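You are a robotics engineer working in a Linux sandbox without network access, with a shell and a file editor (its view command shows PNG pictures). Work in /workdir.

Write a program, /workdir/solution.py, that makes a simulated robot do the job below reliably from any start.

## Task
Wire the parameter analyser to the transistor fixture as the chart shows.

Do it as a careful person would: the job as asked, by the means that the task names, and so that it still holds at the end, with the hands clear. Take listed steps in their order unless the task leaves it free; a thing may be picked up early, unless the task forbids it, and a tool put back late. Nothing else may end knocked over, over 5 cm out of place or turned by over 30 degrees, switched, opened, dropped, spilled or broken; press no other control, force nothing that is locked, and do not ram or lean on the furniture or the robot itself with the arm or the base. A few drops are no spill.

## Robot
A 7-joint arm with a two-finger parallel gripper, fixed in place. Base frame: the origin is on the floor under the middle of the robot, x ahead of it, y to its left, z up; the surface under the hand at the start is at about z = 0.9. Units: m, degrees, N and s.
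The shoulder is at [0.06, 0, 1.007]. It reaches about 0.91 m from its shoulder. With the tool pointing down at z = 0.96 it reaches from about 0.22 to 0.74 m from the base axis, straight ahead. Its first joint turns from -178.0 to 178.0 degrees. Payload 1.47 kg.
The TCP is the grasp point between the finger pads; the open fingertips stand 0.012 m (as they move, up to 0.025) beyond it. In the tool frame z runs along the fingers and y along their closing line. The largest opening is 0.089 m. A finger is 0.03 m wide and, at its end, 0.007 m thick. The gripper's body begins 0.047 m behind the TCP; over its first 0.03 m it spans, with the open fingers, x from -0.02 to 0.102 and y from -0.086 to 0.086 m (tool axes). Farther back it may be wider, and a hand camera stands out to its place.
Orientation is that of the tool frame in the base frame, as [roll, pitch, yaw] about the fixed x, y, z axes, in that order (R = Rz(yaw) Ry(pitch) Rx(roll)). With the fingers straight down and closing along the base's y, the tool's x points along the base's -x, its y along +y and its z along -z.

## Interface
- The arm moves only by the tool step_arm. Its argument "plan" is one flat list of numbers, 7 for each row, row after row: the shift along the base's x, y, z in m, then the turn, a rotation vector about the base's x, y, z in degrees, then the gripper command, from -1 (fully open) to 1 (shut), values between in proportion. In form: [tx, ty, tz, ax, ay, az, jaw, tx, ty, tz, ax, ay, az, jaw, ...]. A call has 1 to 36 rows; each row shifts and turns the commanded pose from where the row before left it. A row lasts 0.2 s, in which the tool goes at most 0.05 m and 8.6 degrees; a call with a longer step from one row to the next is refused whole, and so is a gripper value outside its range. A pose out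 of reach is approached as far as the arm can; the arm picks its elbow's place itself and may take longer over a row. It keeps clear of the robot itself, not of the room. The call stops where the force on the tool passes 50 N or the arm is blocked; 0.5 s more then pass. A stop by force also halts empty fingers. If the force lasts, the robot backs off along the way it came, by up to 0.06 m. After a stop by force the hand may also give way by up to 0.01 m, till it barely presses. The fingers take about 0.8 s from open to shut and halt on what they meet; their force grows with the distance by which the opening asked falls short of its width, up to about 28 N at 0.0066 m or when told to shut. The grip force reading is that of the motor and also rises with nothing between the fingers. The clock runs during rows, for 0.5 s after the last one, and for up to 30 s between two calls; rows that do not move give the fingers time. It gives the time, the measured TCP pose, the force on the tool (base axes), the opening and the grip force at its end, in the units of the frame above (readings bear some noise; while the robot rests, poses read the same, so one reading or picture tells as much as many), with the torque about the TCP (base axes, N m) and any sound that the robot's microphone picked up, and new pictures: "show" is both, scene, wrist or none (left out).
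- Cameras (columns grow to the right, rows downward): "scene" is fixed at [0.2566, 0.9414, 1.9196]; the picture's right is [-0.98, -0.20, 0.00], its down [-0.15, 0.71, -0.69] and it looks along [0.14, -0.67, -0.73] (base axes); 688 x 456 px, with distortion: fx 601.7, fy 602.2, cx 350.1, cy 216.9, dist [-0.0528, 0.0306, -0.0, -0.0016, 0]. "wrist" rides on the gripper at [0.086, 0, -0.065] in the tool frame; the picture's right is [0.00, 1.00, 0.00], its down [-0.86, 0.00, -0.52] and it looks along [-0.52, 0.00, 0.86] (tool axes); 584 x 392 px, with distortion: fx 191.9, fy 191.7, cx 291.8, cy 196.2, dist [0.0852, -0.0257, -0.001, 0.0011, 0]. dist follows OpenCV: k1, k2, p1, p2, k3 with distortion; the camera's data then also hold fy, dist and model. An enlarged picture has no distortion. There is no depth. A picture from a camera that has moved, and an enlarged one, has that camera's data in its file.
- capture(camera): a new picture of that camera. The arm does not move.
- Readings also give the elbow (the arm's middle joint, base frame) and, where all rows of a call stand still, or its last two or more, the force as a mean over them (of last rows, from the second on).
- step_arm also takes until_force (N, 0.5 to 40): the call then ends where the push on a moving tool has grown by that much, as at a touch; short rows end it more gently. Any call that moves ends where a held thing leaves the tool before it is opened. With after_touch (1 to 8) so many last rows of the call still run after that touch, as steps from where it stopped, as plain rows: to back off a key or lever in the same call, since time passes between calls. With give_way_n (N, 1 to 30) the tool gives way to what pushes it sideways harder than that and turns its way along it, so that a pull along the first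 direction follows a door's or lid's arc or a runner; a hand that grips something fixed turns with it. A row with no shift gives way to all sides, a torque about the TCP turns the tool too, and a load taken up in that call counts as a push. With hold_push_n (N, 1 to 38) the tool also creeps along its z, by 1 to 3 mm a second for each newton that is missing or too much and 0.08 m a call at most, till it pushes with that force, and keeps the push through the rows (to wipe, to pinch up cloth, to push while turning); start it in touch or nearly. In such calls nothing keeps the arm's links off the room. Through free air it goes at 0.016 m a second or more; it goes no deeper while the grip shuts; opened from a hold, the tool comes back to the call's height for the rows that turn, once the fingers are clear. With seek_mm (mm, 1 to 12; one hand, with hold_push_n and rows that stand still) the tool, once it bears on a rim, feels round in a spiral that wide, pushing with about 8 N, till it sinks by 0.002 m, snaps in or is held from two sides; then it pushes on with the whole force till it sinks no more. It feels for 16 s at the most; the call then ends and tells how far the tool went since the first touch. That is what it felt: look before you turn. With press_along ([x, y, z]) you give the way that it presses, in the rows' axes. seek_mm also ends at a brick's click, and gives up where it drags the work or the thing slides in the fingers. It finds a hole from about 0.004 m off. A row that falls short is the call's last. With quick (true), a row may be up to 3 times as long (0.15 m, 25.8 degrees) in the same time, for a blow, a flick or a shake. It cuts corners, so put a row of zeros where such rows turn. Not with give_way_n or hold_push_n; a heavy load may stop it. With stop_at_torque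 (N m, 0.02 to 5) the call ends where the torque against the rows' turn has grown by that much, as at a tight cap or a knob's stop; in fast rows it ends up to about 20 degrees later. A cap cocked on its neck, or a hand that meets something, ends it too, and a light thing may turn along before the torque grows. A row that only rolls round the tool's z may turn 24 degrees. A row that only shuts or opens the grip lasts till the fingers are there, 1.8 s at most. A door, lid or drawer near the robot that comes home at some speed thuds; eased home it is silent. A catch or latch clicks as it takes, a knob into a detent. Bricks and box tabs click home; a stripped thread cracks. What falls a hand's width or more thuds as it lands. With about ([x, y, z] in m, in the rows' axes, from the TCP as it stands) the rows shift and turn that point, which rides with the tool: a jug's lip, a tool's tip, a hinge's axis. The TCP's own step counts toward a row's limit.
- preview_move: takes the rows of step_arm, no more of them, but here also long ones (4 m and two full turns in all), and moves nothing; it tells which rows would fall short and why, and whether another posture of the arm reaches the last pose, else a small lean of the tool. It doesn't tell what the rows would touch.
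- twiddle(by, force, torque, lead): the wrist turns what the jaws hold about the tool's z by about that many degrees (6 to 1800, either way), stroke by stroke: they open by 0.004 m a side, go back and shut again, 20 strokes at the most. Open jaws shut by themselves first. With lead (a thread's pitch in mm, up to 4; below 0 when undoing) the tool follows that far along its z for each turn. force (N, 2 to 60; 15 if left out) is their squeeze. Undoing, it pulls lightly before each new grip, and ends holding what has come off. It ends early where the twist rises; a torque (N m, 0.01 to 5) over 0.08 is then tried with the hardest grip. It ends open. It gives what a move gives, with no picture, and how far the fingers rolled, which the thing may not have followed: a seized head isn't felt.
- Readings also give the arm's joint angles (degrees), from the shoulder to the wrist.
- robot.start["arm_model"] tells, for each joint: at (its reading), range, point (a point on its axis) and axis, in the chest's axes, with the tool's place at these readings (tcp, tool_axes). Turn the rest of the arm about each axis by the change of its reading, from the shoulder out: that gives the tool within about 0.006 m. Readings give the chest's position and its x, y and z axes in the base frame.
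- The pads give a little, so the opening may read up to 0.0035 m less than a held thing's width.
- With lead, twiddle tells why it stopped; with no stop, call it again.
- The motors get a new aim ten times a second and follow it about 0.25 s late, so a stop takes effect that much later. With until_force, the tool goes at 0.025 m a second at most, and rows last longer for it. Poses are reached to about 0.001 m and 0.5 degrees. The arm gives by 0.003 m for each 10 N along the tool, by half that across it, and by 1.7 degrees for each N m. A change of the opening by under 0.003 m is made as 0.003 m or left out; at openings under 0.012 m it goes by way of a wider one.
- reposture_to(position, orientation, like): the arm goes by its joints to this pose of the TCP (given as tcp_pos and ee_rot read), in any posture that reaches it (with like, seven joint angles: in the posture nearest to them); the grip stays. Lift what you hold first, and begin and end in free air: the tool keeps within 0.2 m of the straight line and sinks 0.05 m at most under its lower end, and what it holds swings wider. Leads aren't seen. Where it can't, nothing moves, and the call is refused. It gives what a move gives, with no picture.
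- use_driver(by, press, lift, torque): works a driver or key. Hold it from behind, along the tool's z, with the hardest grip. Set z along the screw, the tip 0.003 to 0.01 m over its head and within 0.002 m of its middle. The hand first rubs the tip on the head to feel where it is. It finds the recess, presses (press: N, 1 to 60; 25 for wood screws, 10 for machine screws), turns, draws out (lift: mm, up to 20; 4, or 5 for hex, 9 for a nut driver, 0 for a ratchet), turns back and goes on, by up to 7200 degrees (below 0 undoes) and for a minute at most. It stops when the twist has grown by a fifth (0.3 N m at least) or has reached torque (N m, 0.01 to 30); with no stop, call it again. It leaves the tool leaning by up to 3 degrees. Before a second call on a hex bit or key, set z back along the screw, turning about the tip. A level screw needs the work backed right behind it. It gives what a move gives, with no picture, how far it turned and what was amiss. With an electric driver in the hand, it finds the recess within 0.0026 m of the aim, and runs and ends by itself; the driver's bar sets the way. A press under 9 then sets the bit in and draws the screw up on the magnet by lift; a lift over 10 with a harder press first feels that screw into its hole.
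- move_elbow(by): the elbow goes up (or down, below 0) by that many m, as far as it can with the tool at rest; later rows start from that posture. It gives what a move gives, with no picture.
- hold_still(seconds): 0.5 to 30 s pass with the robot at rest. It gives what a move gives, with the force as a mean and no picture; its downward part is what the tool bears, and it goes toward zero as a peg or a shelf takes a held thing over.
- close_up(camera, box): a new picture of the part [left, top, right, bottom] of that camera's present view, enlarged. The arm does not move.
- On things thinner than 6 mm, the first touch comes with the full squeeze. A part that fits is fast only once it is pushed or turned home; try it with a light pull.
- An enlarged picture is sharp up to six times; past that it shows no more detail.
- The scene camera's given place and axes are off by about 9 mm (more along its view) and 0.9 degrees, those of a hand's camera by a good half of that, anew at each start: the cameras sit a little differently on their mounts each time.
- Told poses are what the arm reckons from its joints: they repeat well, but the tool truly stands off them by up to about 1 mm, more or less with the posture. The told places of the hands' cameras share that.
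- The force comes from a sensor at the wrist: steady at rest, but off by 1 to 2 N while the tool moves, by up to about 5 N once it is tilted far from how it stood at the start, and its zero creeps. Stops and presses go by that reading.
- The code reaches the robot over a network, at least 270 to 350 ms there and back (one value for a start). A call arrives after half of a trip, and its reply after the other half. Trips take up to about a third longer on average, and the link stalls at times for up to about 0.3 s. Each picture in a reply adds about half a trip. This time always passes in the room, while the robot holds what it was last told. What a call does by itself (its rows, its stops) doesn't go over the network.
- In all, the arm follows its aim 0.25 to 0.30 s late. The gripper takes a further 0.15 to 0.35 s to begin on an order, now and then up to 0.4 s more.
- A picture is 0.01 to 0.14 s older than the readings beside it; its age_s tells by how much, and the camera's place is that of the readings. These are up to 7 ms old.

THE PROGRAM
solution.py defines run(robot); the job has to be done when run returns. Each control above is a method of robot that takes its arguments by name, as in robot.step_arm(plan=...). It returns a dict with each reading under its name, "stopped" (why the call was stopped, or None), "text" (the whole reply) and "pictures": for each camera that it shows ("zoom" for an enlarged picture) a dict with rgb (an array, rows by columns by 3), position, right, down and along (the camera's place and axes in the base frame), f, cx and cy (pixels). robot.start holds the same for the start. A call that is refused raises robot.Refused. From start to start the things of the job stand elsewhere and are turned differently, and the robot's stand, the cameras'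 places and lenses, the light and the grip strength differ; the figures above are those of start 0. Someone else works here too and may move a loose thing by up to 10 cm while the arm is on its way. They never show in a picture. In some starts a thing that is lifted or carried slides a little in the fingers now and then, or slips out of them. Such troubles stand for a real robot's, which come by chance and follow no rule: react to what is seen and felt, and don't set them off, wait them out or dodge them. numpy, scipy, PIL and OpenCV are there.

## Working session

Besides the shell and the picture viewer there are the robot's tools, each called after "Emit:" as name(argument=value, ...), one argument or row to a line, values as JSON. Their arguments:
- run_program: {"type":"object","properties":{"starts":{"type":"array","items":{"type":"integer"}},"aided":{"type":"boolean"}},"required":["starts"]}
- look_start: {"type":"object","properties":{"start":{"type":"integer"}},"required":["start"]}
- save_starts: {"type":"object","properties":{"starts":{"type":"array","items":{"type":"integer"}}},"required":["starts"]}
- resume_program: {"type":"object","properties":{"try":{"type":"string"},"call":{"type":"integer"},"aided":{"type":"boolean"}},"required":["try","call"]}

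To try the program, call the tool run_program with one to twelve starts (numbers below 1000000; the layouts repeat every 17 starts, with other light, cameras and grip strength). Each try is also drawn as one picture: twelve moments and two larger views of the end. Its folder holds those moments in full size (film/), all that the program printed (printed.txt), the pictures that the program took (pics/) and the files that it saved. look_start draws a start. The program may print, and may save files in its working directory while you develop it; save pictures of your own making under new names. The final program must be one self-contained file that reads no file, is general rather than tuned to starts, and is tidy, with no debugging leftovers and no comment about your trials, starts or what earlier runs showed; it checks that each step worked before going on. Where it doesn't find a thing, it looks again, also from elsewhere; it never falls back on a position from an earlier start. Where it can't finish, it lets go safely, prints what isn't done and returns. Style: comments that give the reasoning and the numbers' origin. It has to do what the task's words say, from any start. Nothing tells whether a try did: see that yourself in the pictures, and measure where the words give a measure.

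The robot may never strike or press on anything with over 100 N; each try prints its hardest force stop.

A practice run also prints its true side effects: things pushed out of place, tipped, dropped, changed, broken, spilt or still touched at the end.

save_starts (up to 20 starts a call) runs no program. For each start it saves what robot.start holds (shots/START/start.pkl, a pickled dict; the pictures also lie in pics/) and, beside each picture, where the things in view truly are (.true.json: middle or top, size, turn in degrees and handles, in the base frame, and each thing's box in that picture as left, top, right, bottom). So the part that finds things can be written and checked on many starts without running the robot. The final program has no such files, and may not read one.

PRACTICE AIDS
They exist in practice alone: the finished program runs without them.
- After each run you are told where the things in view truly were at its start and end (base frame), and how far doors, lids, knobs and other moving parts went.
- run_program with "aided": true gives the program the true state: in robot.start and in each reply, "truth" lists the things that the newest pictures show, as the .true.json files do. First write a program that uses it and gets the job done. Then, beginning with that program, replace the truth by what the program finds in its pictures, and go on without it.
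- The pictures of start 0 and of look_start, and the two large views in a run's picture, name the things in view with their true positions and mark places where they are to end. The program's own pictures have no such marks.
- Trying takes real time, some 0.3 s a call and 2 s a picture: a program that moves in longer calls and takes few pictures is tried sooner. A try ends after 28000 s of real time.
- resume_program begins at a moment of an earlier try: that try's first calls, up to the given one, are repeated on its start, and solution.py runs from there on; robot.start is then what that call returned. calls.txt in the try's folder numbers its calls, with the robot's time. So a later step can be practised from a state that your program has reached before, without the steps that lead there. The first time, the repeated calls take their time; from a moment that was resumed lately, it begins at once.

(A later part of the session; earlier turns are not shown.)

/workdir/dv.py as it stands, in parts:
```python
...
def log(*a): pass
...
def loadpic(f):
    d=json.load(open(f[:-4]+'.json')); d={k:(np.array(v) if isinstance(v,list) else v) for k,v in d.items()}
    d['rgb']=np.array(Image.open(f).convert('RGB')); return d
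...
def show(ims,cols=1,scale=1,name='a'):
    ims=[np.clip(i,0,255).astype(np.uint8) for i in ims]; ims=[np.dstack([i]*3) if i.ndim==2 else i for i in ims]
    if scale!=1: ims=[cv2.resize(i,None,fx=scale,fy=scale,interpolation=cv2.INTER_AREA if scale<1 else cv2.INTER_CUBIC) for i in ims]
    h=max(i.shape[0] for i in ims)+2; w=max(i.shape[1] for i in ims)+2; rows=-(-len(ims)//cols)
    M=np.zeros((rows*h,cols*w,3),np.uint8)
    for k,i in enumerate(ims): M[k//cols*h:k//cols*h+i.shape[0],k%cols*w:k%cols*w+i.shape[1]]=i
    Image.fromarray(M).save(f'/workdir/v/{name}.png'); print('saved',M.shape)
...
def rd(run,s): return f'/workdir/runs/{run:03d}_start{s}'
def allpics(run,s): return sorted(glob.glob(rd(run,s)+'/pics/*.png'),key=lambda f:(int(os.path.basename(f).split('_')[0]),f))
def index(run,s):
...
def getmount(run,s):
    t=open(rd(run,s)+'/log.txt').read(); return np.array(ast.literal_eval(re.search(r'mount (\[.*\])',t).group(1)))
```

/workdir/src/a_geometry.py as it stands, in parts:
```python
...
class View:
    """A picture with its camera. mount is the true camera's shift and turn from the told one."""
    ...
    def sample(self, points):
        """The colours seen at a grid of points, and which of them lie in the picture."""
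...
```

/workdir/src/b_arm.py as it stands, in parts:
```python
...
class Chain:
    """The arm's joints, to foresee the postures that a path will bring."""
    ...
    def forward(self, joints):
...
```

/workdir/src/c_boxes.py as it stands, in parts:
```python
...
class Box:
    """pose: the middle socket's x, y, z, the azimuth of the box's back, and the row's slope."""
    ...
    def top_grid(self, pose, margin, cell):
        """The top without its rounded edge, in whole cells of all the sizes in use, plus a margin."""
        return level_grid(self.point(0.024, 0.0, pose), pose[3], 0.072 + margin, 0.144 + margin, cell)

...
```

View /workdir/v/a.png

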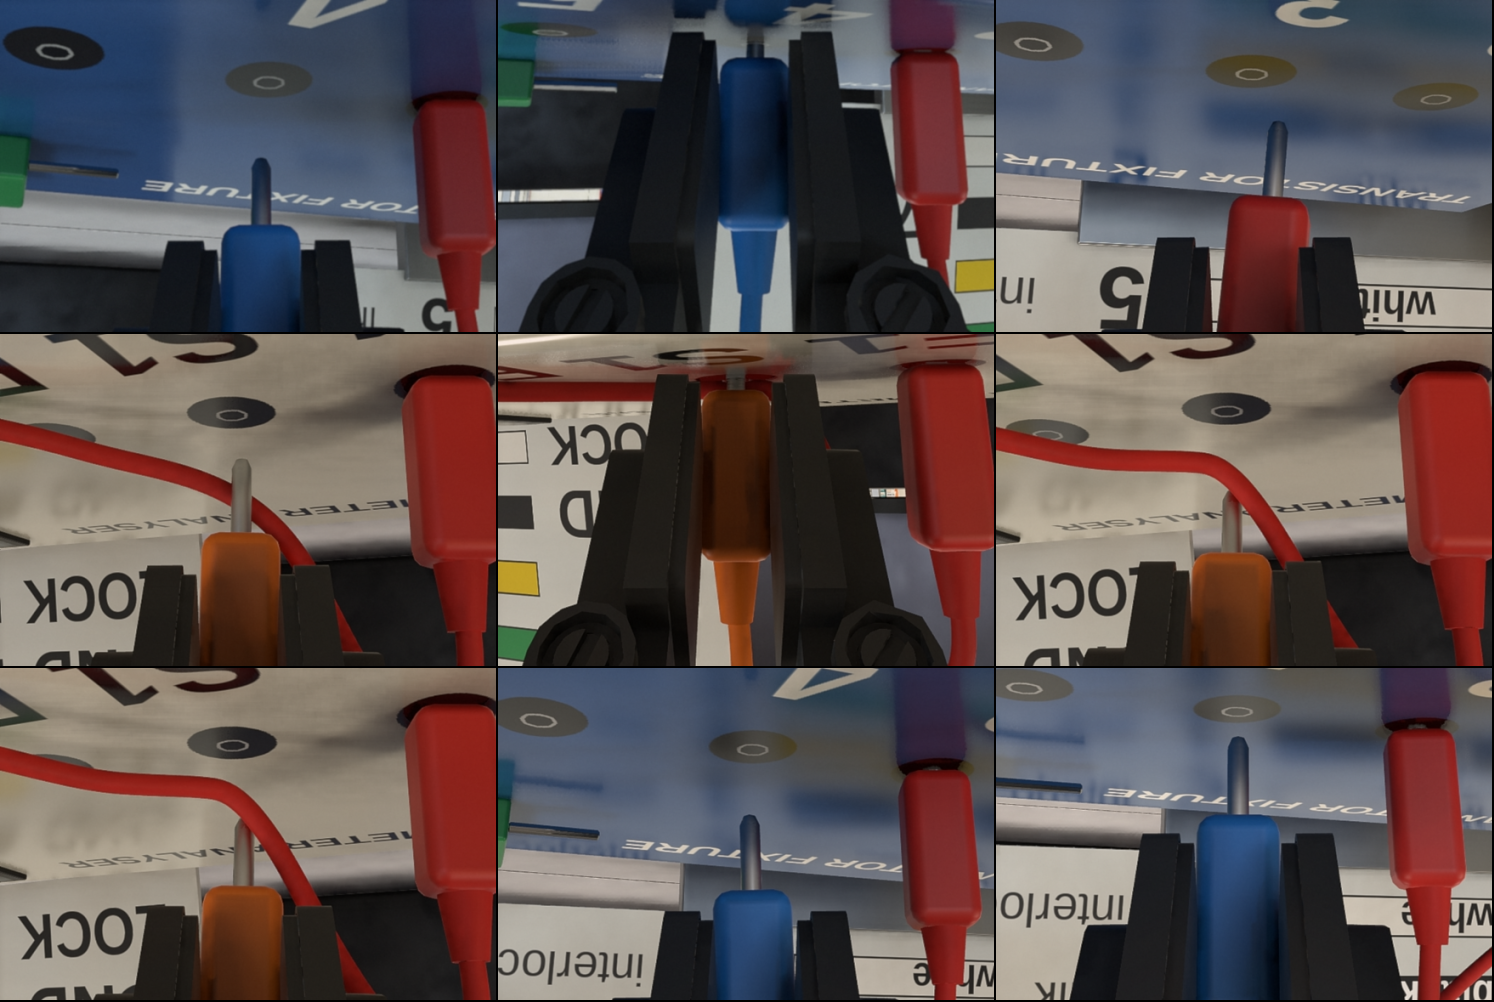

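```bash
cd /workdir && python3 - <<'E'
from dv import *
for s,ks in ((1,[1,2,12,14,15]),(6,[8]),(3,[12])):
    secs=index(21,s)
    for k in ks:
        t,l,p=secs[k]; print('##',s,k,t)
        for x in l:
            if not x.startswith('   .') and not x.startswith(('rough','strain','others')): print('  ',x[:170])
E
```

```text
## 1 1 red analyser 0
   ===== red analyser 0
   close [(([0.3338, 0.2455, 0.9079]), (90.1), 0.97)]
   take [0.3338 0.2455 0.8999] az 80 tilt 50 roll 0 open 0.023
   landed 0.6
   width 0.0131
   tip [11.8299  0.     49.3716]
   hover score 0.99 off 1.0 -0.2
   push  touch 1.0166 0.1:4.5(1) 0.2:8.2(2) 0.3:12.1(3)
   push snap touch 1.0163 0.7:3.7(2) 4.5:2.6(3) 4.7:6.7(1) 5.9:9.1(2) 6.3:12.2(1) 6.4:16.6(3) 7.0:18.4(3) 7.4:21.7(3) 7.8:25.4(4) 8.2:28.0(3) 16.3:21.9(2)
## 1 2 red fixture 2
   ===== red fixture 2
   close [(([ 0.3714, -0.2324,  0.9079]), (-114.4), 0.94)]
   take [ 0.3714 -0.2324  0.8999] az -104 tilt 50 roll 0 open 0.026
   landed 2.5
   width 0.0134
   tip [ 8.7967 -0.     53.2653]
   hover score 0.71 off 0.2 -0.2
   push  touch 1.0063 0.1:4.8(2) 0.3:8.6(2) 0.4:13.0(3)
   push  touch 1.0062 0.2:5.0(2) 0.3:9.2(2)
   push  touch 1.0062 0.2:5.3(2) 0.3:9.7(3)
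   push  touch 1.006 0.1:4.9(2) 0.3:8.4(1) 0.4:13.4(3)
   push  touch 1.0065 0.2:4.7(2) 0.4:8.7(2) 0.5:13.3(4)
   push  touch 1.0061 0.1:5.1(2) 0.3:8.9(2) 0.4:13.4(3)
   push  touch 1.0062 0.1:4.8(2) 0.3:9.2(4)
   TROUBLE the plug did not go into the fixture: missed
## 1 12 blue fixture 3
   ===== blue fixture 3
   close [(([ 0.3053, -0.2947,  0.9079]), (-128.4), 0.96)]
   take [ 0.3053 -0.2947  0.8999] az -128 tilt 50 roll 0 open 0.022
   landed 0.7
   width 0.0131
   tip [12.781  -0.     50.3903]
   hover score 0.77 off 0.9 -0.3
   push  touch 1.0024 0.1:5.3(2) 0.3:10.0(3)
   push  touch 1.0014 -0.2:5.6(3) 0.0:10.4(4)
   push  touch 1.0025 0.1:5.3(2) 0.2:9.7(3)
   push  touch 1.0025 0.1:5.9(2) 0.2:10.2(3)
   push  touch 1.0026 0.1:4.9(2) 0.2:9.8(3)
   push  touch 1.0024 0.0:5.6(3) 0.2:10.2(3)
   push  touch 1.002 0.1:4.3(1) 0.2:10.5(3)
   TROUBLE the plug did not go into the fixture: missed
## 1 14 blue fixture 3
   ===== blue fixture 3
   close [(([ 0.3466, -0.3163,  0.9079]), (-122.9), 0.96)]
   take [ 0.3466 -0.3163  0.8999] az -123 tilt 50 roll 0 open 0.022
   landed 0.6
   width 0.0128
   tip [13.5482 -0.     50.2767]
   hover score 0.78 off 0.9 -0.2
   push snap touch 0.9983 0.0:3.2(2) 2.4:4.1(2) 4.1:6.2(2) 5.1:9.8(3) 5.9:13.0(3) 8.2:12.8(1) 10.0:15.2(2)
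## 1 15 green analyser 3
   ===== green analyser 3
   close [(([0.3952, 0.3858, 0.9079]), (84.1), 0.94)]
   take [0.3952 0.3858 0.8999] az 84 tilt 50 roll 0 open 0.022
   landed 0.8
   width 0.0131
   tip [11.1816  0.     48.7713]
   hover score 0.94 off -0.6 0.2
   push snap touch 1.0144 1.2:1.9(2) 3.5:4.2(1) 5.8:4.1(1) 7.4:7.2(2) 8.0:9.4(2) 9.2:11.6(1) 12.3:11.7(2)
## 6 8 blue fixture 3
   ===== blue fixture 3
   close [(([0.4918, 0.1062, 0.9087]), (-50.6), 0.96)]
   take [0.4918 0.1062 0.9007] az -51 tilt 50 roll 0 open 0.022
   landed 0.5
   width 0.0131
   tip [12.9274  0.     49.9069]
   hover score 0.94 off -0.4 0.8
   push  touch 1.0005 -0.2:3.8(2) -0.1:7.1(4) 4.2:4.7(1) 4.3:7.9(2) 4.5:11.0(1) 4.6:14.4(3) 4.7:17.3(3) 4.8:20.3(3) 4.9:23.4(3) 5.1:26.3(2) 5.3:29.4(2) 5.3:31.8(3) 6.0:34.2(
   push snap touch 0.9917 0.0:4.4(4) 0.1:7.1(3) 0.3:9.4(2) 1.8:11.2(2) 3.6:12.6(3)
## 3 12 yellow analyser 4
   ===== yellow analyser 4
   close [(([0.5893, 0.1872, 0.9085]), (-31.9), 0.78)]
   relocate to [0.4971 0.2076 0.9005] swing 0.0 failures 1
   cord grasp [0.5249 0.1274 0.9005] -87.248 cost 0.10880294796946509 44
   take [0.5249 0.1274 0.9005] az -87 tilt 0 roll 0 open 0.013
   landed 0.8
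   width 0.0031
```

```bash
cd /workdir && grep -h "^push snap" runs/021_start*/log.txt | cut -c11-150
```

```text
touch 1.0163 0.7:3.7(2) 4.5:2.6(3) 4.7:6.7(1) 5.9:9.1(2) 6.3:12.2(1) 6.4:16.6(3) 7.0:18.4(3) 7.4:21.7(3) 7.8:25.4(4) 8.2:28.0(3) 16.3:21.9(2
touch 1.002 2.2:1.8(1) 4.4:2.9(1) 6.6:4.5(1) 8.2:7.9(3) 9.4:9.9(2) 11.9:9.6(2)
touch 0.9983 0.0:0.7(1) 0.9:3.9(1) 3.4:4.4(2) 4.9:7.2(1) 5.9:10.2(3) 7.6:10.1(3) 10.2:10.9(1)
touch 1.0123 -0.5:2.0(1) 0.9:4.9(1) 3.9:5.5(1) 4.4:7.9(2) 5.0:10.2(1) 5.9:12.8(1) 6.4:15.2(2) 9.5:15.2(1)
touch 0.9983 0.0:3.2(2) 2.4:4.1(2) 4.1:6.2(2) 5.1:9.8(3) 5.9:13.0(3) 8.2:12.8(1) 10.0:15.2(2)
touch 1.0144 1.2:1.9(2) 3.5:4.2(1) 5.8:4.1(1) 7.4:7.2(2) 8.0:9.4(2) 9.2:11.6(1) 12.3:11.7(2)
touch 1.0004 1.6:2.4(1) 4.0:4.1(1) 6.1:6.5(2) 7.1:8.9(2) 8.2:12.7(4) 10.9:11.6(1)
touch 1.0149 0.4:2.9(1) 3.1:3.9(1) 3.8:6.1(1) 7.5:6.2(2) 7.7:8.5(1) 8.1:11.2(2) 9.0:14.8(3) 9.6:17.1(3) 13.6:15.5(1)
touch 1.0006 0.5:1.9(1) 1.7:4.4(1) 4.8:3.8(1) 5.3:6.9(1) 6.4:9.5(1) 7.3:12.2(3) 9.0:13.5(2) 11.5:13.0(1)
touch 1.0136 1.2:2.3(3) 2.9:5.5(1) 3.5:7.2(1) 6.9:6.6(1) 7.3:9.4(1) 8.0:12.9(3) 8.8:15.4(3) 11.8:14.5(1)
touch 1.0012 2.0:1.9(1) 3.4:3.8(1) 6.4:3.6(1) 7.5:6.6(2) 8.1:8.2(2) 8.9:9.4(2) 13.0:10.6(3)
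touch 1.014 1.4:2.2(1) 2.3:4.2(2) 3.7:6.6(2) 6.8:6.3(2) 7.0:8.7(2) 7.8:11.8(2) 8.8:14.6(3) 12.6:15.5(2)
touch 1.0014 1.3:1.9(1) 2.7:4.9(1) 4.8:5.1(0) 6.6:8.5(2) 7.1:10.1(2) 7.8:13.3(3) 8.5:15.4(2) 8.9:19.1(3) 9.0:22.6(3) 8.8:26.7(3) 9.1:29.8(2)
touch 1.0071 0.0:3.5(2) 0.2:6.8(2) 0.3:10.7(3) 0.4:13.5(3) 0.6:16.9(3) 1.5:18.2(3)
touch 1.0132 0.0:2.9(1) 0.5:5.5(2) 3.6:5.2(2) 4.0:7.5(1) 4.6:10.3(2) 5.4:12.2(1) 6.2:14.6(2) 10.3:13.6(1)
touch 0.9998 0.0:3.0(1) 1.3:5.8(2) 4.4:5.1(1) 4.9:7.2(1) 6.2:10.7(2) 8.1:10.8(2) 10.7:12.1(2)
touch 1.0142 0.1:2.7(0) 0.8:4.8(2) 1.9:6.9(2) 5.5:6.2(1) 5.5:9.1(1) 6.3:11.3(1) 6.8:13.5(2) 7.4:16.4(3) 11.5:15.3(2)
touch 0.9994 0.9:2.3(0) 2.3:3.7(1) 5.2:4.3(0) 5.9:7.6(2) 6.6:9.1(1) 7.3:12.1(3) 11.8:11.0(2)
touch 1.0147 0.6:1.8(1) 2.1:4.1(1) 5.5:4.0(1) 5.9:6.7(2) 6.9:8.6(2) 7.8:11.0(3) 11.6:9.8(1)
touch 1.0004 1.9:2.3(1) 4.5:3.8(1) 6.6:5.6(1) 7.6:7.9(2) 8.5:11.4(4) 11.4:11.0(0) 12.9:12.7(1)
touch 1.0127 0.1:2.1(1) 2.0:3.5(1) 4.1:4.4(2) 5.2:6.6(3) 6.2:7.9(1) 7.4:9.7(1) 10.8:10.5(1)
touch 1.0007 -0.3:3.8(2) -0.2:7.5(4) 5.4:4.1(1) 6.3:5.8(2) 6.9:9.1(2) 7.6:12.2(3) 8.4:14.1(2) 8.9:17.0(3) 12.8:15.6(1)
touch 1.0134 0.0:2.5(1) 0.5:5.2(2) 3.9:5.3(1) 4.4:7.1(2) 5.2:10.4(1) 5.7:12.4(1) 6.1:15.4(3) 6.8:17.7(5) 11.1:16.0(1)
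touch 0.9967 0.1:2.5(2) 1.0:4.4(2) 3.0:4.8(1) 3.9:7.9(3) 4.7:10.9(3) 5.7:12.5(1) 8.0:13.0(1) 9.7:14.9(2)
touch 1.0123 -0.1:2.6(1) 0.7:5.0(2) 3.3:4.3(1) 4.4:7.3(3) 5.3:9.6(1) 6.0:11.9(2) 8.4:12.3(2) 9.7:13.7(2)
touch 0.9979 -0.2:2.5(1) 2.7:2.8(2) 3.8:5.5(1) 4.7:7.8(2) 6.8:9.1(0) 9.9:9.9(2)
touch 1.013 0.0:2.4(1) 0.5:4.9(1) 3.3:5.0(0) 4.1:7.7(1) 4.7:9.8(3) 5.4:12.4(3) 6.2:14.8(2) 10.1:13.5(1)
touch 1.0051 -0.1:2.2(1) 0.8:4.5(1) 1.4:7.6(2) 4.4:7.1(0) 4.9:10.3(2) 5.7:13.3(3) 6.4:15.8(2) 7.0:18.9(3) 8.8:19.8(3) 9.0:22.8(3) 11.4:23.2(
touch 1.0128 -0.1:2.5(1) 1.2:4.6(1) 4.3:4.9(1) 4.9:7.9(2) 5.6:9.8(3) 6.3:11.8(1) 6.9:14.4(2) 10.8:13.4(1)
touch 1.0003 1.5:2.4(1) 2.8:5.2(2) 6.5:4.2(1) 6.7:7.5(3) 7.5:9.9(2) 8.1:12.4(2) 12.7:10.4(1)
touch 1.012 -0.4:2.0(0) 0.9:3.8(0) 3.6:4.1(1) 4.4:6.5(2) 5.3:8.2(1) 6.2:10.5(2) 7.2:12.7(2) 9.2:13.3(1)
touch 0.9976 0.1:2.6(1) 2.0:3.6(2) 3.2:5.5(3) 4.2:7.3(1) 5.3:9.9(2) 7.3:11.0(2) 9.6:11.6(2)
touch 1.0161 1.7:2.1(1) 2.6:4.5(1) 3.8:7.4(1) 6.4:7.1(1) 6.9:10.3(2) 7.5:11.8(1) 8.0:15.0(2) 8.6:17.7(4) 11.2:17.7(1) 13.3:19.3(2)
touch 0.999 0.1:2.8(1) 0.5:5.9(3) 3.9:5.2(1) 4.3:7.3(1) 5.0:10.4(2) 5.7:12.7(3) 6.4:15.2(4) 10.3:13.8(0)
touch 1.0125 0.1:2.1(1) 1.3:4.1(1) 4.5:4.0(1) 5.2:6.4(1) 5.7:8.9(1) 6.8:12.0(2) 10.4:11.5(1)
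touch 1.0013 0.4:3.1(1) 2.4:5.4(2) 3.4:7.5(3) 6.2:6.5(1) 6.8:9.9(2) 7.7:13.0(3) 8.1:15.3(3) 8.9:18.1(2) 12.2:17.9(2)
touch 1.0147 0.1:2.9(2) 0.5:5.9(2) 1.3:8.0(1) 5.0:7.1(1) 5.1:10.1(2) 5.5:12.9(3) 6.2:15.2(3) 6.6:17.5(4) 11.0:15.7(1)
touch 1.014 -0.4:3.1(3) 0.5:4.4(1) 3.8:4.2(1) 4.4:6.9(2) 5.3:9.9(3) 5.9:12.0(3) 6.4:13.6(2) 10.7:12.5(1)
touch 0.9966 0.0:2.4(0) 1.3:5.4(1) 4.1:4.6(1) 4.9:8.2(3) 5.7:10.3(2) 6.7:12.6(1) 7.5:16.1(3) 11.4:14.7(1)
touch 1.016 1.8:2.5(2) 3.2:4.5(1) 4.9:5.5(0) 6.3:8.4(0) 6.3:12.0(1) 6.4:16.1(1) 6.6:19.6(2) 6.8:23.3(1) 7.3:27.2(1) 7.8:30.8(2) 17.4:22.9(2)
touch 1.0058 0.7:1.7(1) 4.3:2.1(1) 5.6:4.1(1) 6.3:6.5(2) 7.1:8.1(1) 8.0:10.5(3) 12.1:9.5(1)
touch 0.9976 -0.3:1.4(2) 2.2:2.8(1) 4.2:4.2(1) 5.5:6.3(2) 6.4:8.8(1) 8.7:9.1(1) 10.8:10.9(0)
touch 1.0162 1.5:1.9(2) 2.3:5.0(3) 3.4:6.8(2) 7.1:6.0(2) 7.1:8.8(3) 7.4:11.2(1) 8.2:14.2(1) 8.6:16.4(2) 12.9:14.3(1)
touch 0.998 -0.2:2.8(1) 0.3:5.0(2) 1.4:7.1(1) 4.7:6.8(0) 4.7:9.9(3) 5.6:13.0(3) 6.2:15.5(2) 6.6:17.9(3) 10.8:16.2(1)
touch 1.0161 0.2:3.2(1) 0.3:5.6(2) 5.1:4.1(0) 6.7:5.3(2) 7.4:7.6(1) 7.9:10.5(3) 8.5:12.8(2) 9.1:14.3(1) 13.2:13.6(2)
touch 0.9973 -0.2:2.4(1) 0.8:4.5(1) 3.3:3.9(1) 4.4:6.8(2) 5.4:9.4(1) 5.8:11.8(3) 6.7:13.5(4) 10.2:12.5(0)
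touch 1.0144 0.3:2.7(1) 1.1:5.1(2) 4.6:4.2(1) 5.5:7.2(2) 6.1:9.3(1) 6.8:11.6(2) 7.2:13.8(3) 11.4:12.1(1)
touch 0.9917 0.0:4.4(4) 0.1:7.1(3) 0.3:9.4(2) 1.8:11.2(2) 3.6:12.6(3)
touch 1.0154 0.0:3.1(1) 3.5:3.0(1) 5.3:3.7(1) 6.7:5.2(0) 7.6:7.9(3) 8.4:9.6(2) 10.6:10.6(2) 12.6:11.5(1)
touch 0.9989 0.6:1.9(3) 1.6:4.8(1) 5.3:4.2(1) 5.7:8.0(3) 6.4:10.0(2) 6.9:12.7(3) 7.9:16.0(2) 8.2:18.4(3) 12.1:16.8(1)
touch 1.0214 0.0:3.6(1) 3.6:3.2(1) 4.6:5.3(1) 7.7:5.5(1) 8.2:7.5(1) 9.0:10.8(2) 9.5:12.7(2) 10.0:14.9(3) 14.2:14.3(1)
touch 0.9987 2.2:1.8(1) 4.0:3.1(1) 6.3:4.2(1) 7.3:6.5(1) 8.6:8.5(0) 10.6:9.0(1) 12.7:10.7(1)
touch 1.0121 0.0:2.8(1) 2.2:3.8(2) 3.5:5.8(2) 4.3:7.4(1) 5.2:9.9(2) 6.8:11.3(3) 9.1:11.2(1)
touch 0.9989 1.0:2.1(2) 3.9:3.0(2) 5.5:5.1(1) 6.6:7.0(1) 7.7:9.4(1) 11.5:9.1(2)
touch 1.0153 0.2:2.1(1) 2.0:4.6(1) 4.9:5.1(1) 5.6:6.2(0) 6.3:9.4(3) 7.4:11.7(2) 11.3:10.1(1)
touch 0.9988 0.1:3.3(2) 0.2:7.0(3) 5.1:4.0(1) 6.2:7.1(2) 6.3:10.4(2) 6.4:13.2(2) 6.5:15.4(3) 6.6:17.8(1) 6.8:21.2(3) 6.9:24.2(2) 7.1:27.3(2)
```

```bash
cd /workdir && python3 - <<'E'
from dv import *
st=pickle.load(open('shots/6/start.pkl','rb')); ch=Chain(st)
def f(q): return ch.forward(np.array(q,float)+0.5*np.sign(q))[:2]
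for qa,qb in (([33,7,-5,114,46,32,108],[32,7,-4,116,54,29,101]),([15,4,14,114,-47,43,-99],[16,4,13,117,-54,40,-92]),([33,7,-5,114,46,32,108],[32,7,-4,115,50,31,104])):
    a,b=f(qa),f(qb); print(a[0],b[0],Rotation.from_matrix(b[1]@a[1].T).as_rotvec(degrees=True), Rotation.from_matrix(a[1].T@b[1]).as_rotvec(degrees=True))
E
ls runs/021_start6 | head; sed -n 208,212p runs/021_start6/calls.txt
```

```text
[0.5734 0.3298 1.0028] [0.5763 0.3259 0.9956] [ 2.8462 -1.5291 -1.0789] [ 0.8618 -3.2125  0.7349]
[0.6025 0.2147 1.0166] [0.6011 0.2155 1.0029] [-0.4217 -3.1432  0.3257] [-0.7463 -3.0934  0.1929]
[0.5734 0.3298 1.0028] [0.573  0.3292 0.9985] [ 1.4588 -0.6233  0.2329] [-0.1761 -1.5882 -0.1315]
calls.txt
film
film.png
log.txt
pics
printed.txt
solution.py
208 381.6 s close_up
209 382.8 s step_arm
210 384.8 s step_arm
211 385.9 s step_arm
212 386.9 s step_arm
```

```bash
cd /workdir && python3 - <<'E'
from dv import *
for s in (3,):
    secs=index(21,s)
    for k,(t,l,p) in enumerate(secs):
        if any('TROUBLE the plug' in x for x in l):
            print('##',s,k,t,[os.path.basename(f) for f in p])
            for x in l:
                if not x.startswith('   .') and not x.startswith(('rough','strain')): print('  ',x[:130])
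            if 'analyser' in t: print('\n'.join(x[:120] for x in l[14:30]))
secs=index(21,6)
for k in (9,10,11,12): print(k,secs[k][0],[os.path.basename(f) for f in secs[k][2]])
E
```

```text
## 3 10 yellow analyser 4 ['300_wrist.png', '301_zoom.png', '305_zoom.png', '309_wrist.png', '312_zoom.png', '316_zoom.png', '325_wrist.png']
   ===== yellow analyser 4
   close [(([0.5293, 0.2603, 0.9085]), (109.6), 0.94)]
   others [('white', ([0.5116, 0.302 , 0.9085]), (98.1), 0.88)]
   take [0.5293 0.2603 0.9005] az 100 tilt 50 roll 0 open 0.026
   landed 0.3
   width 0.0127
   tip [11.9628  0.     49.1123]
   hover score 0.57 off 2.2 -2.0
   push  touch 1.0439 2.3:-24.0(10)
   sweep
   TROUBLE the plug did not go into the analyser: stuck
   . 266 step 470.4 [0.5325, 0.2418, 0.9278] F [0.9, 1.0, 0.8] w 0.0259 q [8, 15, 0, 114, 57, 66, -122] stopped in row 9
landed 0.3
   . 267 step 471.4 [0.5325, 0.2418, 0.9278] F [0.9, 0.8, 0.2] w 0.0259 q [8, 15, 0, 114, 57, 66, -122]
   . 268 step 473.3 [0.5326, 0.2418, 0.9291] F [0.9, 0.8, 0.1] w 0.0127 q [8, 15, 0, 114, 57, 66, -122]  [pic]
width 0.0127
tip [11.9628  0.     49.1123]
   . 269 step 478.9 [0.6523, 0.1044, 1.0483] F [1.1, 2.5, 8.3] w 0.0149 q [8, 2, 6, 114, -40, 34, -117]
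   . 270 step 480.4 [0.6535, 0.1072, 1.0489] F [1.1, 2.0, 3.2] w 0.0149 q [8, 2, 6, 114, -41, 34, -116] stopped in row 3
   . 271 close_up wrist
hover score 0.57 off 2.2 -2.0
   . 272 step 482.1 [0.6518, 0.1097, 1.0452] F [-1.6, 10.3, 24.5] w 0.0149 q [8, 2, 6, 115, -42, 33, -115]
   . 273 step 483.4 [0.6528, 0.1104, 1.0439] F [1.0, 0.2, 1.0] w 0.0029 q [8, 2, 6, 115, -42, 32, -115] stopped in row 2
   . 274 step 484.5 [0.6529, 0.1075, 1.0416] F [1.1, 0.4, 0.5] w 0.0029 q [8, 2, 6, 115, -42, 32, -115]
push  touch 1.0439 2.3:-24.0(10)
   . 275 close_up wrist
   . 276 step 486.3 [0.652, 0.1019, 1.042] F [0.8, 0.9, 0.6] w 0.0029 q [7, 3, 6, 114, -40, 35, -117]
## 3 14 yellow fixture 5 ['405_wrist.png', '406_zoom.png', '409_zoom.png', '414_zoom.png', '420_zoom.png', '425_wrist.png', '426_zoom.png', '429_zoom.png', '434_zoom.png', '440_zoom.png', '444_wrist.png', '447_zoom.png', '491_zoom.png']
   ===== yellow fixture 5
   close []
   close []
   close []
   close []
   close []
   close [(([0.537 , 0.2616, 0.9085]), (-65.9), 0.7)]
   others []
   take [0.537  0.2616 0.9005] az -66 tilt 50 roll 0 open 0.022
   landed 3.7
   width 0.0132
   tip [11.2732  0.     51.7395]
   hover score 0.94 off -0.1 -0.8
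   push  touch 0.9979 0.1:4.1(2) 0.1:7.6(1) 0.2:11.0(1)
   push  touch 0.9978 0.1:4.5(1) 0.1:8.2(3) 0.2:10.9(3)
   push  touch 0.9979 0.1:4.7(1) 0.1:8.4(3) 0.2:11.8(2)
   push  touch 0.9977 0.0:4.4(1) 0.0:8.1(2) 0.1:11.4(2)
   push  touch 0.9978 0.0:4.7(2) 0.1:7.8(2) 0.1:11.4(3)
   push  touch 0.9978 0.0:4.6(2) 0.1:8.1(3) 0.1:11.3(2)
   push  touch 0.9978 0.0:4.8(2) 0.1:7.9(2) 0.1:11.6(3)
   TROUBLE the plug did not go into the fixture: missed
9 green analyser 3 ['286_wrist.png', '287_zoom.png', '291_zoom.png', '295_wrist.png']
10 green analyser 3 ['304_wrist.png', '305_zoom.png', '308_zoom.png', '312_wrist.png', '316_zoom.png']
11 green fixture 1 ['333_wrist.png', '334_zoom.png', '338_zoom.png', '342_wrist.png', '345_zoom.png', '346_zoom.png', '355_wrist.png']
12 green fixture 1 ['363_wrist.png', '364_zoom.png', '367_zoom.png', '372_wrist.png', '375_zoom.png']
```

```bash
cd /workdir && python3 - <<'E'
from dv import *
L=lambda s,n: np.array(Image.open(f'{rd(21,s)}/pics/{n}.png').convert('RGB'))
show([L(3,'305_zoom'),L(3,'312_zoom'),L(3,'406_zoom'),L(3,'440_zoom'),L(3,'447_zoom'),L(6,'234_zoom'),L(6,'287_zoom'),L(6,'334_zoom'),L(6,'345_zoom')],3,0.85)
E
```

```text
saved (1002, 1494, 3)
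```

View /workdir/v/a.png

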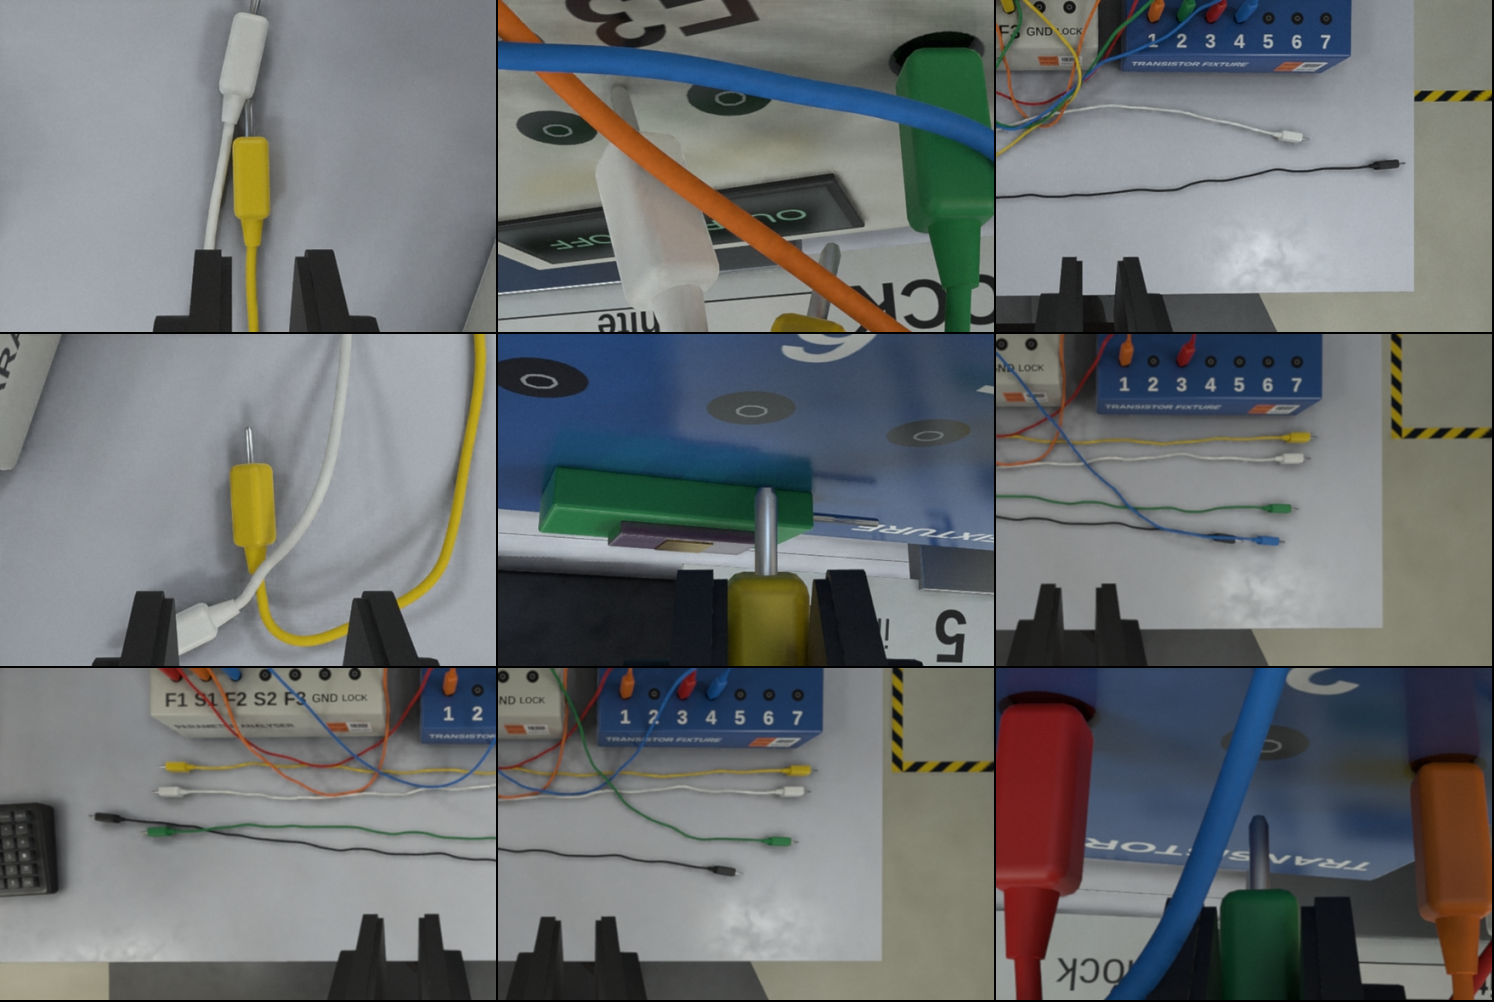

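```bash
cd /workdir && python3 - <<'E'
from dv import *
secs=index(21,2); print([os.path.basename(f) for f in secs[0][2]])
t=open(rd(21,2)+'/log.txt').read(); b=ast.literal_eval(re.search(r'boxes (\[\[.*\]\])',t).group(1)); m=getmount(21,2)
ims=[]
zs=[f for f in secs[0][2] if 'zoom' in f]
for f,bb in ((zs[0],b[0]),(zs[3],b[1])):
    box=Box('a',.07,bb); g=box.top_grid(box.pose,0.006,0.0005); im=View(loadpic(f),m).sample(g)[0]
    for k in range(-4,10,1):
        r=int(round((0.024+0.078-k*0.01)/0.0005)); im[r,:12]=(255,0,0)
    ims.append(im)
fs=allpics(21,2); ims+=[loadpic(f)['rgb'] for f in fs[-2:]]
show(ims,2,1)
E
```

```text
['004_wrist.png', '006_zoom.png', '009_zoom.png', '012_zoom.png', '016_zoom.png', '018_zoom.png', '021_zoom.png']
saved (786, 1206, 3)
```

View /workdir/v/a.png

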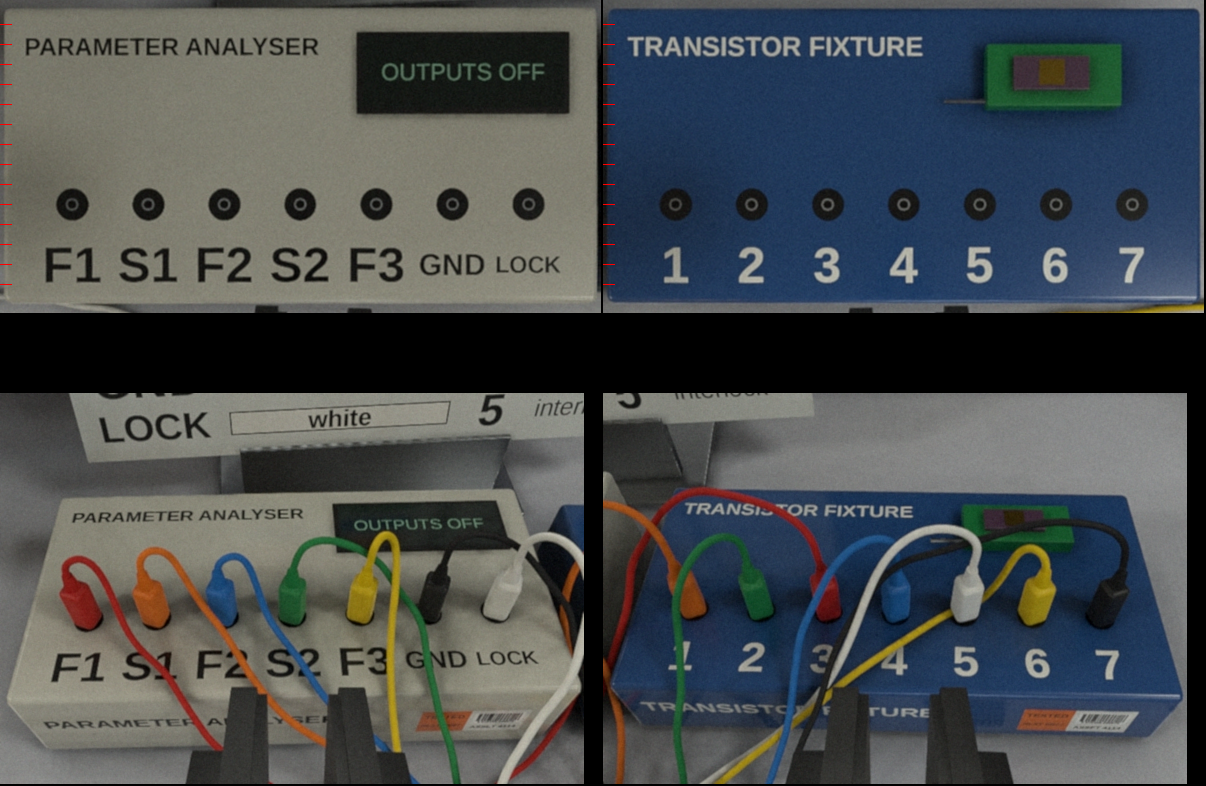

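```bash
cd /workdir && python3 - <<'E'
from dv import *
for s in (1,2,3,6):
    t=open(rd(21,s)+'/log.txt').read(); print(s,np.array(ast.literal_eval(re.search(r'boxes (\[\[.*\]\])',t).group(1))).round(4).tolist())
    secs=index(21,s)
    for k,(tt,l,p) in enumerate(secs):
        for x in l:
            m=re.search(r'F \[(.*?)\]',x)
            if m:
                F=np.array(eval(m.group(1)))
                if np.hypot(*F[:2])>6.5 or F[2]<-4: print('   ',k,tt,x[:100])
E
```

```text
1 [[0.6245, 0.131, 0.9704, -0.0496, -0.0002], [0.6245, -0.2091, 0.9554, -0.0424, 0.0001]]
    7 orange analyser 1    . 349 step 541.0 [0.5985, 0.2144, 0.9986] F [8.6, 3.2, 20.0] w 0.0128 q [15, 4, 14, 118, -52, 39,
    16 green fixture 1    . 670 step 1071.3 [0.6031, -0.1411, 0.9895] F [6.5, -1.3, 3.1] w 0.0131 q [69, -9, -86, 126, 37, 
    23 white fixture 4    . 892 step 1453.9 [0.6038, -0.2546, 0.9886] F [6.2, -3.8, 8.6] w 0.0131 q [8, 13, -45, 111, 60, 4
    27 orange analyser 1    . 998 step 1648.1 [0.6001, 0.2123, 0.9987] F [10.3, 4.2, 18.8] w 0.0128 q [25, 3, 3, 119, -52, 37
2 [[0.676, 0.2292, 0.972, -0.1869, -0.0014], [0.6681, -0.1007, 0.9567, -2.9673, 0.0011]]
    10 yellow analyser 4    . 278 step 523.1 [0.6543, 0.1984, 1.0066] F [-6.7, -1.0, 16.0] w 0.0132 q [18, 11, 7, 107, -49, 3
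3 [[0.6738, 0.1317, 0.9712, -0.0664, -0.0049], [0.6692, -0.2054, 0.956, -0.7491, 0.0004]]
    6 blue analyser 2    . 170 step 301.9 [0.6529, 0.1764, 1.0029] F [6.6, 2.4, 10.9] w 0.0127 q [0, 10, 23, 110, -53, 38,
    10 yellow analyser 4    . 272 step 482.1 [0.6518, 0.1097, 1.0452] F [-1.6, 10.3, 24.5] w 0.0149 q [8, 2, 6, 115, -42, 33,
6 [[0.3499, 0.604, 0.9719, 45.0532, 0.0013], [0.5864, 0.3478, 0.9562, 44.4756, 0.0007]]
    21 white fixture 4    . 601 step 1094.6 [0.6026, 0.3022, 0.984] F [6.0, 4.1, 16.0] w 0.0128 q [22, 11, 2, 112, 51, 32, 
```

```bash
cd /workdir && cat e_cord.py; cat e_step.py | head -70; ls -d runs/01[4-9]* runs/020*
```

```text
import re,ast
def restore(robot,name):
    t=open('/workdir/runs/'+name+'/log.txt').read()
    import pickle
    st=pickle.load(open('/workdir/shots/0/start.pkl','rb'))
    p=_Proxy(robot); p.start=dict(robot.start)
    for k in ('arm_model',): p.start.setdefault(k,st[k])
    if 'wrist' not in (p.start.get('pictures') or {}): p.start['pictures']=dict(wrist=robot.capture(camera='wrist')['pictures']['wrist'],scene=robot.capture(camera='scene')['pictures']['scene'])
    w=Worker(Arm(p)); w.arm.mount=np.array(ast.literal_eval(re.search(r'mount (\[.*\])',t).group(1)))
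    m=re.search(r'boxes (\[\[.*\]\]) table (\S+) az (\S+)',t); b=ast.literal_eval(m.group(1)); w.table=float(m.group(2)); w.azimuth=float(m.group(3))
    w.boxes=[Box('analyser',.07,b[0]),Box('fixture',.055,b[1])]
    log('mount',w.arm.mount.tolist()); log('boxes',[x.pose.tolist() for x in w.boxes],'table',w.table,'az',w.azimuth)
    return w
def cord_points(patch,colour):
    paint=patch.paint(colour); c=patch.cell
    inner=cv2.distanceTransform(np.uint8(paint>0.5),cv2.DIST_L2,5)*c
    gx,gy=(cv2.Sobel(cv2.GaussianBlur(paint,(0,0),0.001/c),-1,*d) for d in ((1,0),(0,1)))
    t=(gx+1j*gy)**2; s=0.006/c
    m=ndimage.gaussian_filter(t,s); coh=np.abs(m)/(ndimage.gaussian_filter(np.abs(t),s)+1e-6)
    mid=(inner>=ndimage.maximum_filter(inner,3)-1e-5)&(inner>0.0012)&(inner<0.003)&(coh>0.85)
    az=patch.azimuth-np.degrees(np.angle(m[mid]))/2
    return patch.grid[mid],az
def run(robot):
    w=restore(robot,'014_start10'); arm=w.arm
    guess=np.array([0.505,0.01,w.table+0.002])
    arm.opening=0.012
    arm.move(camera_pose(guess+UP*0.22,0,0))
    grid=level_grid(guess,0,0.06,0.085,0.0005)
    patch=Patch([arm.look_at(grid[::len(grid)-1,::grid.shape[1]-1])],grid,w.hidden)
    pts,az=cord_points(patch,'yellow'); k=np.argmin(np.linalg.norm(pts-guess,axis=1)); p=pts[k]; a=wrap(az[k]*2)/2
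    log('cord',p,a,len(pts))
    axes=lean(a,0); place=np.r_[p[:2],w.table]-axes@[0,0,0.024]
    arm.opening=0.014
    arm.move((place+UP*0.06,axes),(place+UP*0.015,axes))
    arm.move((place-UP*0.005,axes),step=0.003,until_force=3,show='wrist')
    v=View(arm.reply['pictures']['wrist'],arm.mount); log('touch',(v.tcp-place)*1000)
    arm.place,arm.axes=v.tcp,v.tool_axes; arm.shift(UP*0.0005)
    arm.opening=0.0; arm.send([np.zeros(6)]); log('width',arm.width,arm.reply['grip_force'])
    arm.shift(UP*0.02+w.ahead*0.005); arm.look_at(arm.tcp+np.array([[0.03,0.03,0],[-0.03,-0.03,-0.05]])); zero=arm.force
    fx=w.boxes[1]
    P1=fx.point(-BOX_FRONT,-BOX_HALF_WIDTH)-UP*fx.height; u=np.array([-0.68,-0.25,0.68])
    a=np.array([0.535,-0.005,0.945]); arm.move((a,axes)); b=P1+0.52*u; n=int(np.linalg.norm(b-a)/0.015)
    for k in range(1,n+1):
        ok=arm.move((a+(b-a)*k/n,axes),step=0.008); f=arm.force-zero
        log('pull',k,arm.tcp,'f',f,round(np.linalg.norm(f),1),'w',arm.width)
        if k%6==0: scene_zoom(w,fx.centre,130)
        if not ok or np.linalg.norm(f)>38: break
    scene_zoom(w,fx.centre,130); arm.look()
class G2:
    def __init__(s, point, azimuth, tilt, roll, opening, table):
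        s.axes = turn(heading(azimuth), roll) @ lean(azimuth, tilt)
        s.corner = FINGER_CORNER * [np.sign(tilt), 1, 1]
        s.rise = (opening / 2 + 0.007) * abs(np.sin(np.radians(roll)))
        s.place = np.r_[point[:2], table + s.rise] - s.axes @ s.corner
        s.opening = opening
def plan(w, plug, tilts=(50,35,25,15)):
    opts=[(abs(skew)/10+abs(roll)/4+(50-tilt)/60,skew,roll,tilt) for skew in (0,10,-10,20,-20,30,-30) for roll in (0,10,-10) for tilt in tilts]
    q=np.array(w.arm.reply['joint angles'])
    for c,skew,roll,tilt in sorted(opts):
        g=G2(plug.centre+CORNER_ALONG*heading(plug.azimuth+skew),plug.azimuth+skew,tilt,roll,0.021+0.0004*abs(skew),w.table)
        if w.clearance(g.place,g.axes,g.opening)>0.005:
            st=w.chain.strain(q,[(g.place+UP*0.07,g.axes),(g.place,g.axes)],w.table)
            log('grasp',skew,roll,tilt,st)
            if st<1: return g
    raise Trouble('no room')
def take(w,g):
    arm=w.arm; arm.opening=g.opening
    arm.move((g.place+UP*0.07,g.axes),(g.place+UP*0.02,g.axes))
    arm.move((g.place-UP*0.005,g.axes),step=0.003,until_force=3,show='wrist')
    v=View(arm.reply['pictures']['wrist'],arm.mount); log('touch',(v.tcp-g.place)*1000)
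    arm.place,arm.axes=v.tcp,v.tool_axes; arm.shift(UP*0.001)
    arm.opening=0.0; arm.send([np.zeros(6)]); log('width',arm.width)
def side_look(w,fx):
    P=fx.point(0,-BOX_HALF_WIDTH-0.03)-UP*fx.height
    w.face(P,w.azimuth-35,20,0.27)
    grid=level_grid(P+UP*0.007,w.azimuth,0.1,0.12,0.0007)
    return Patch([w.arm.look_at(grid[::len(grid)-1,::grid.shape[1]-1])],grid,w.hidden)
def run(robot):
    w=Worker(Arm(_Proxy(robot))); w.survey(); arm=w.arm
    log('mount',w.arm.mount.tolist()); log('boxes',[x.pose.tolist() for x in w.boxes],'table',w.table,'az',w.azimuth)
    fx=w.boxes[1]; colour='white' if abs(fx.centre[1]+0.21)<0.004 else 'yellow'; pose0=fx.pose.copy()
    patch=side_look(w,fx)
    plug=find_plugs(patch,colour,0.001)[0]; log(colour,plug.centre,plug.azimuth,plug.score)
    g=plan(w,plug); take(w,g); arm.shift(UP*0.004); zero=arm.force
    foot=fx.point(-BOX_FRONT+0.02,-BOX_HALF_WIDTH+0.02)*[1,1,0]
    L=abs(fx.local(plug.centre)[1])-BOX_HALF_WIDTH+0.02
    hold=(plug.centre-arm.place)@arm.axes; ax0=arm.axes.copy()
    goal=foot+heading(fx.azimuth-140)*L+UP*(plug.centre[2]+0.004)
    dturn=wrap(fx.azimuth-125-plug.azimuth)
    n=int(np.linalg.norm(goal-plug.centre)/0.01)
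    for k in range(1,n+6):
        p=plug.centre+(goal-plug.centre)*min(k/n,1)+UP*0.004*(k<n)+heading(fx.azimuth-140)*0.006*max(k-n,0); ax=turn(UP,dturn*min(k/n,1))@ax0
        ok=arm.move((p-ax@hold,ax),step=0.006); f=arm.force-zero
        log('pull',k,n,arm.tcp,'f',f,round(np.linalg.norm(f),1),'w',arm.width)
        if not ok or np.linalg.norm(f)>(16 if k<n else 11): break
    arm.shift(heading(fx.azimuth+40)*0.008-UP*0.003); arm.grip(0.024); arm.shift(UP*0.1)
    side_look(w,fx); w.measure(fx); log('moved',fx.pose-pose0)
    # step back
    axes=lean(fx.azimuth,0); back=heading(fx.azimuth)
    touch=fx.point(-BOX_FRONT,0)-UP*0.016-axes@[0.016,0,0.024]
    arm.opening=0.085
    arm.move((touch-back*0.015+UP*0.05,axes),(touch-back*0.015,axes)); zero=arm.force
    arm.move((touch+back*0.01,axes),step=0.003,until_force=4); t0=arm.tcp; log('face',(t0-touch)*1000)
    for k in range(30):
        d=arm.tcp-t0; f=arm.force-zero
        log('push',k,'d',d*1000,'f',f)
        if d@back>0.032 or np.linalg.norm(f)>42: break
        arm.shift(back*0.002+UP*(0.002 if (f@back<-10 and d[2]<0.009) else 0)+back*0.002*(d[2]>=0.009))
        if k in (8,14): scene_zoom(w,fx.centre,90)
    arm.shift(-UP*0.008-back*0.004,step=0.002); arm.shift(-back*0.025,step=0.005); arm.opening=0.012; arm.shift(UP*0.08)
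    w.go_over(); w.follow_boxes(arm.look()); log('moved',fx.pose-pose0)
    side_look(w,fx); w.overlook(-1)
runs/014_start0
runs/014_start10
runs/014_start11
runs/014_start14
runs/015_start10
runs/016_start10
runs/017_start0
runs/017_start10
runs/017_start11
runs/017_start14
runs/018_start11
runs/019_start11
runs/020_start11
```

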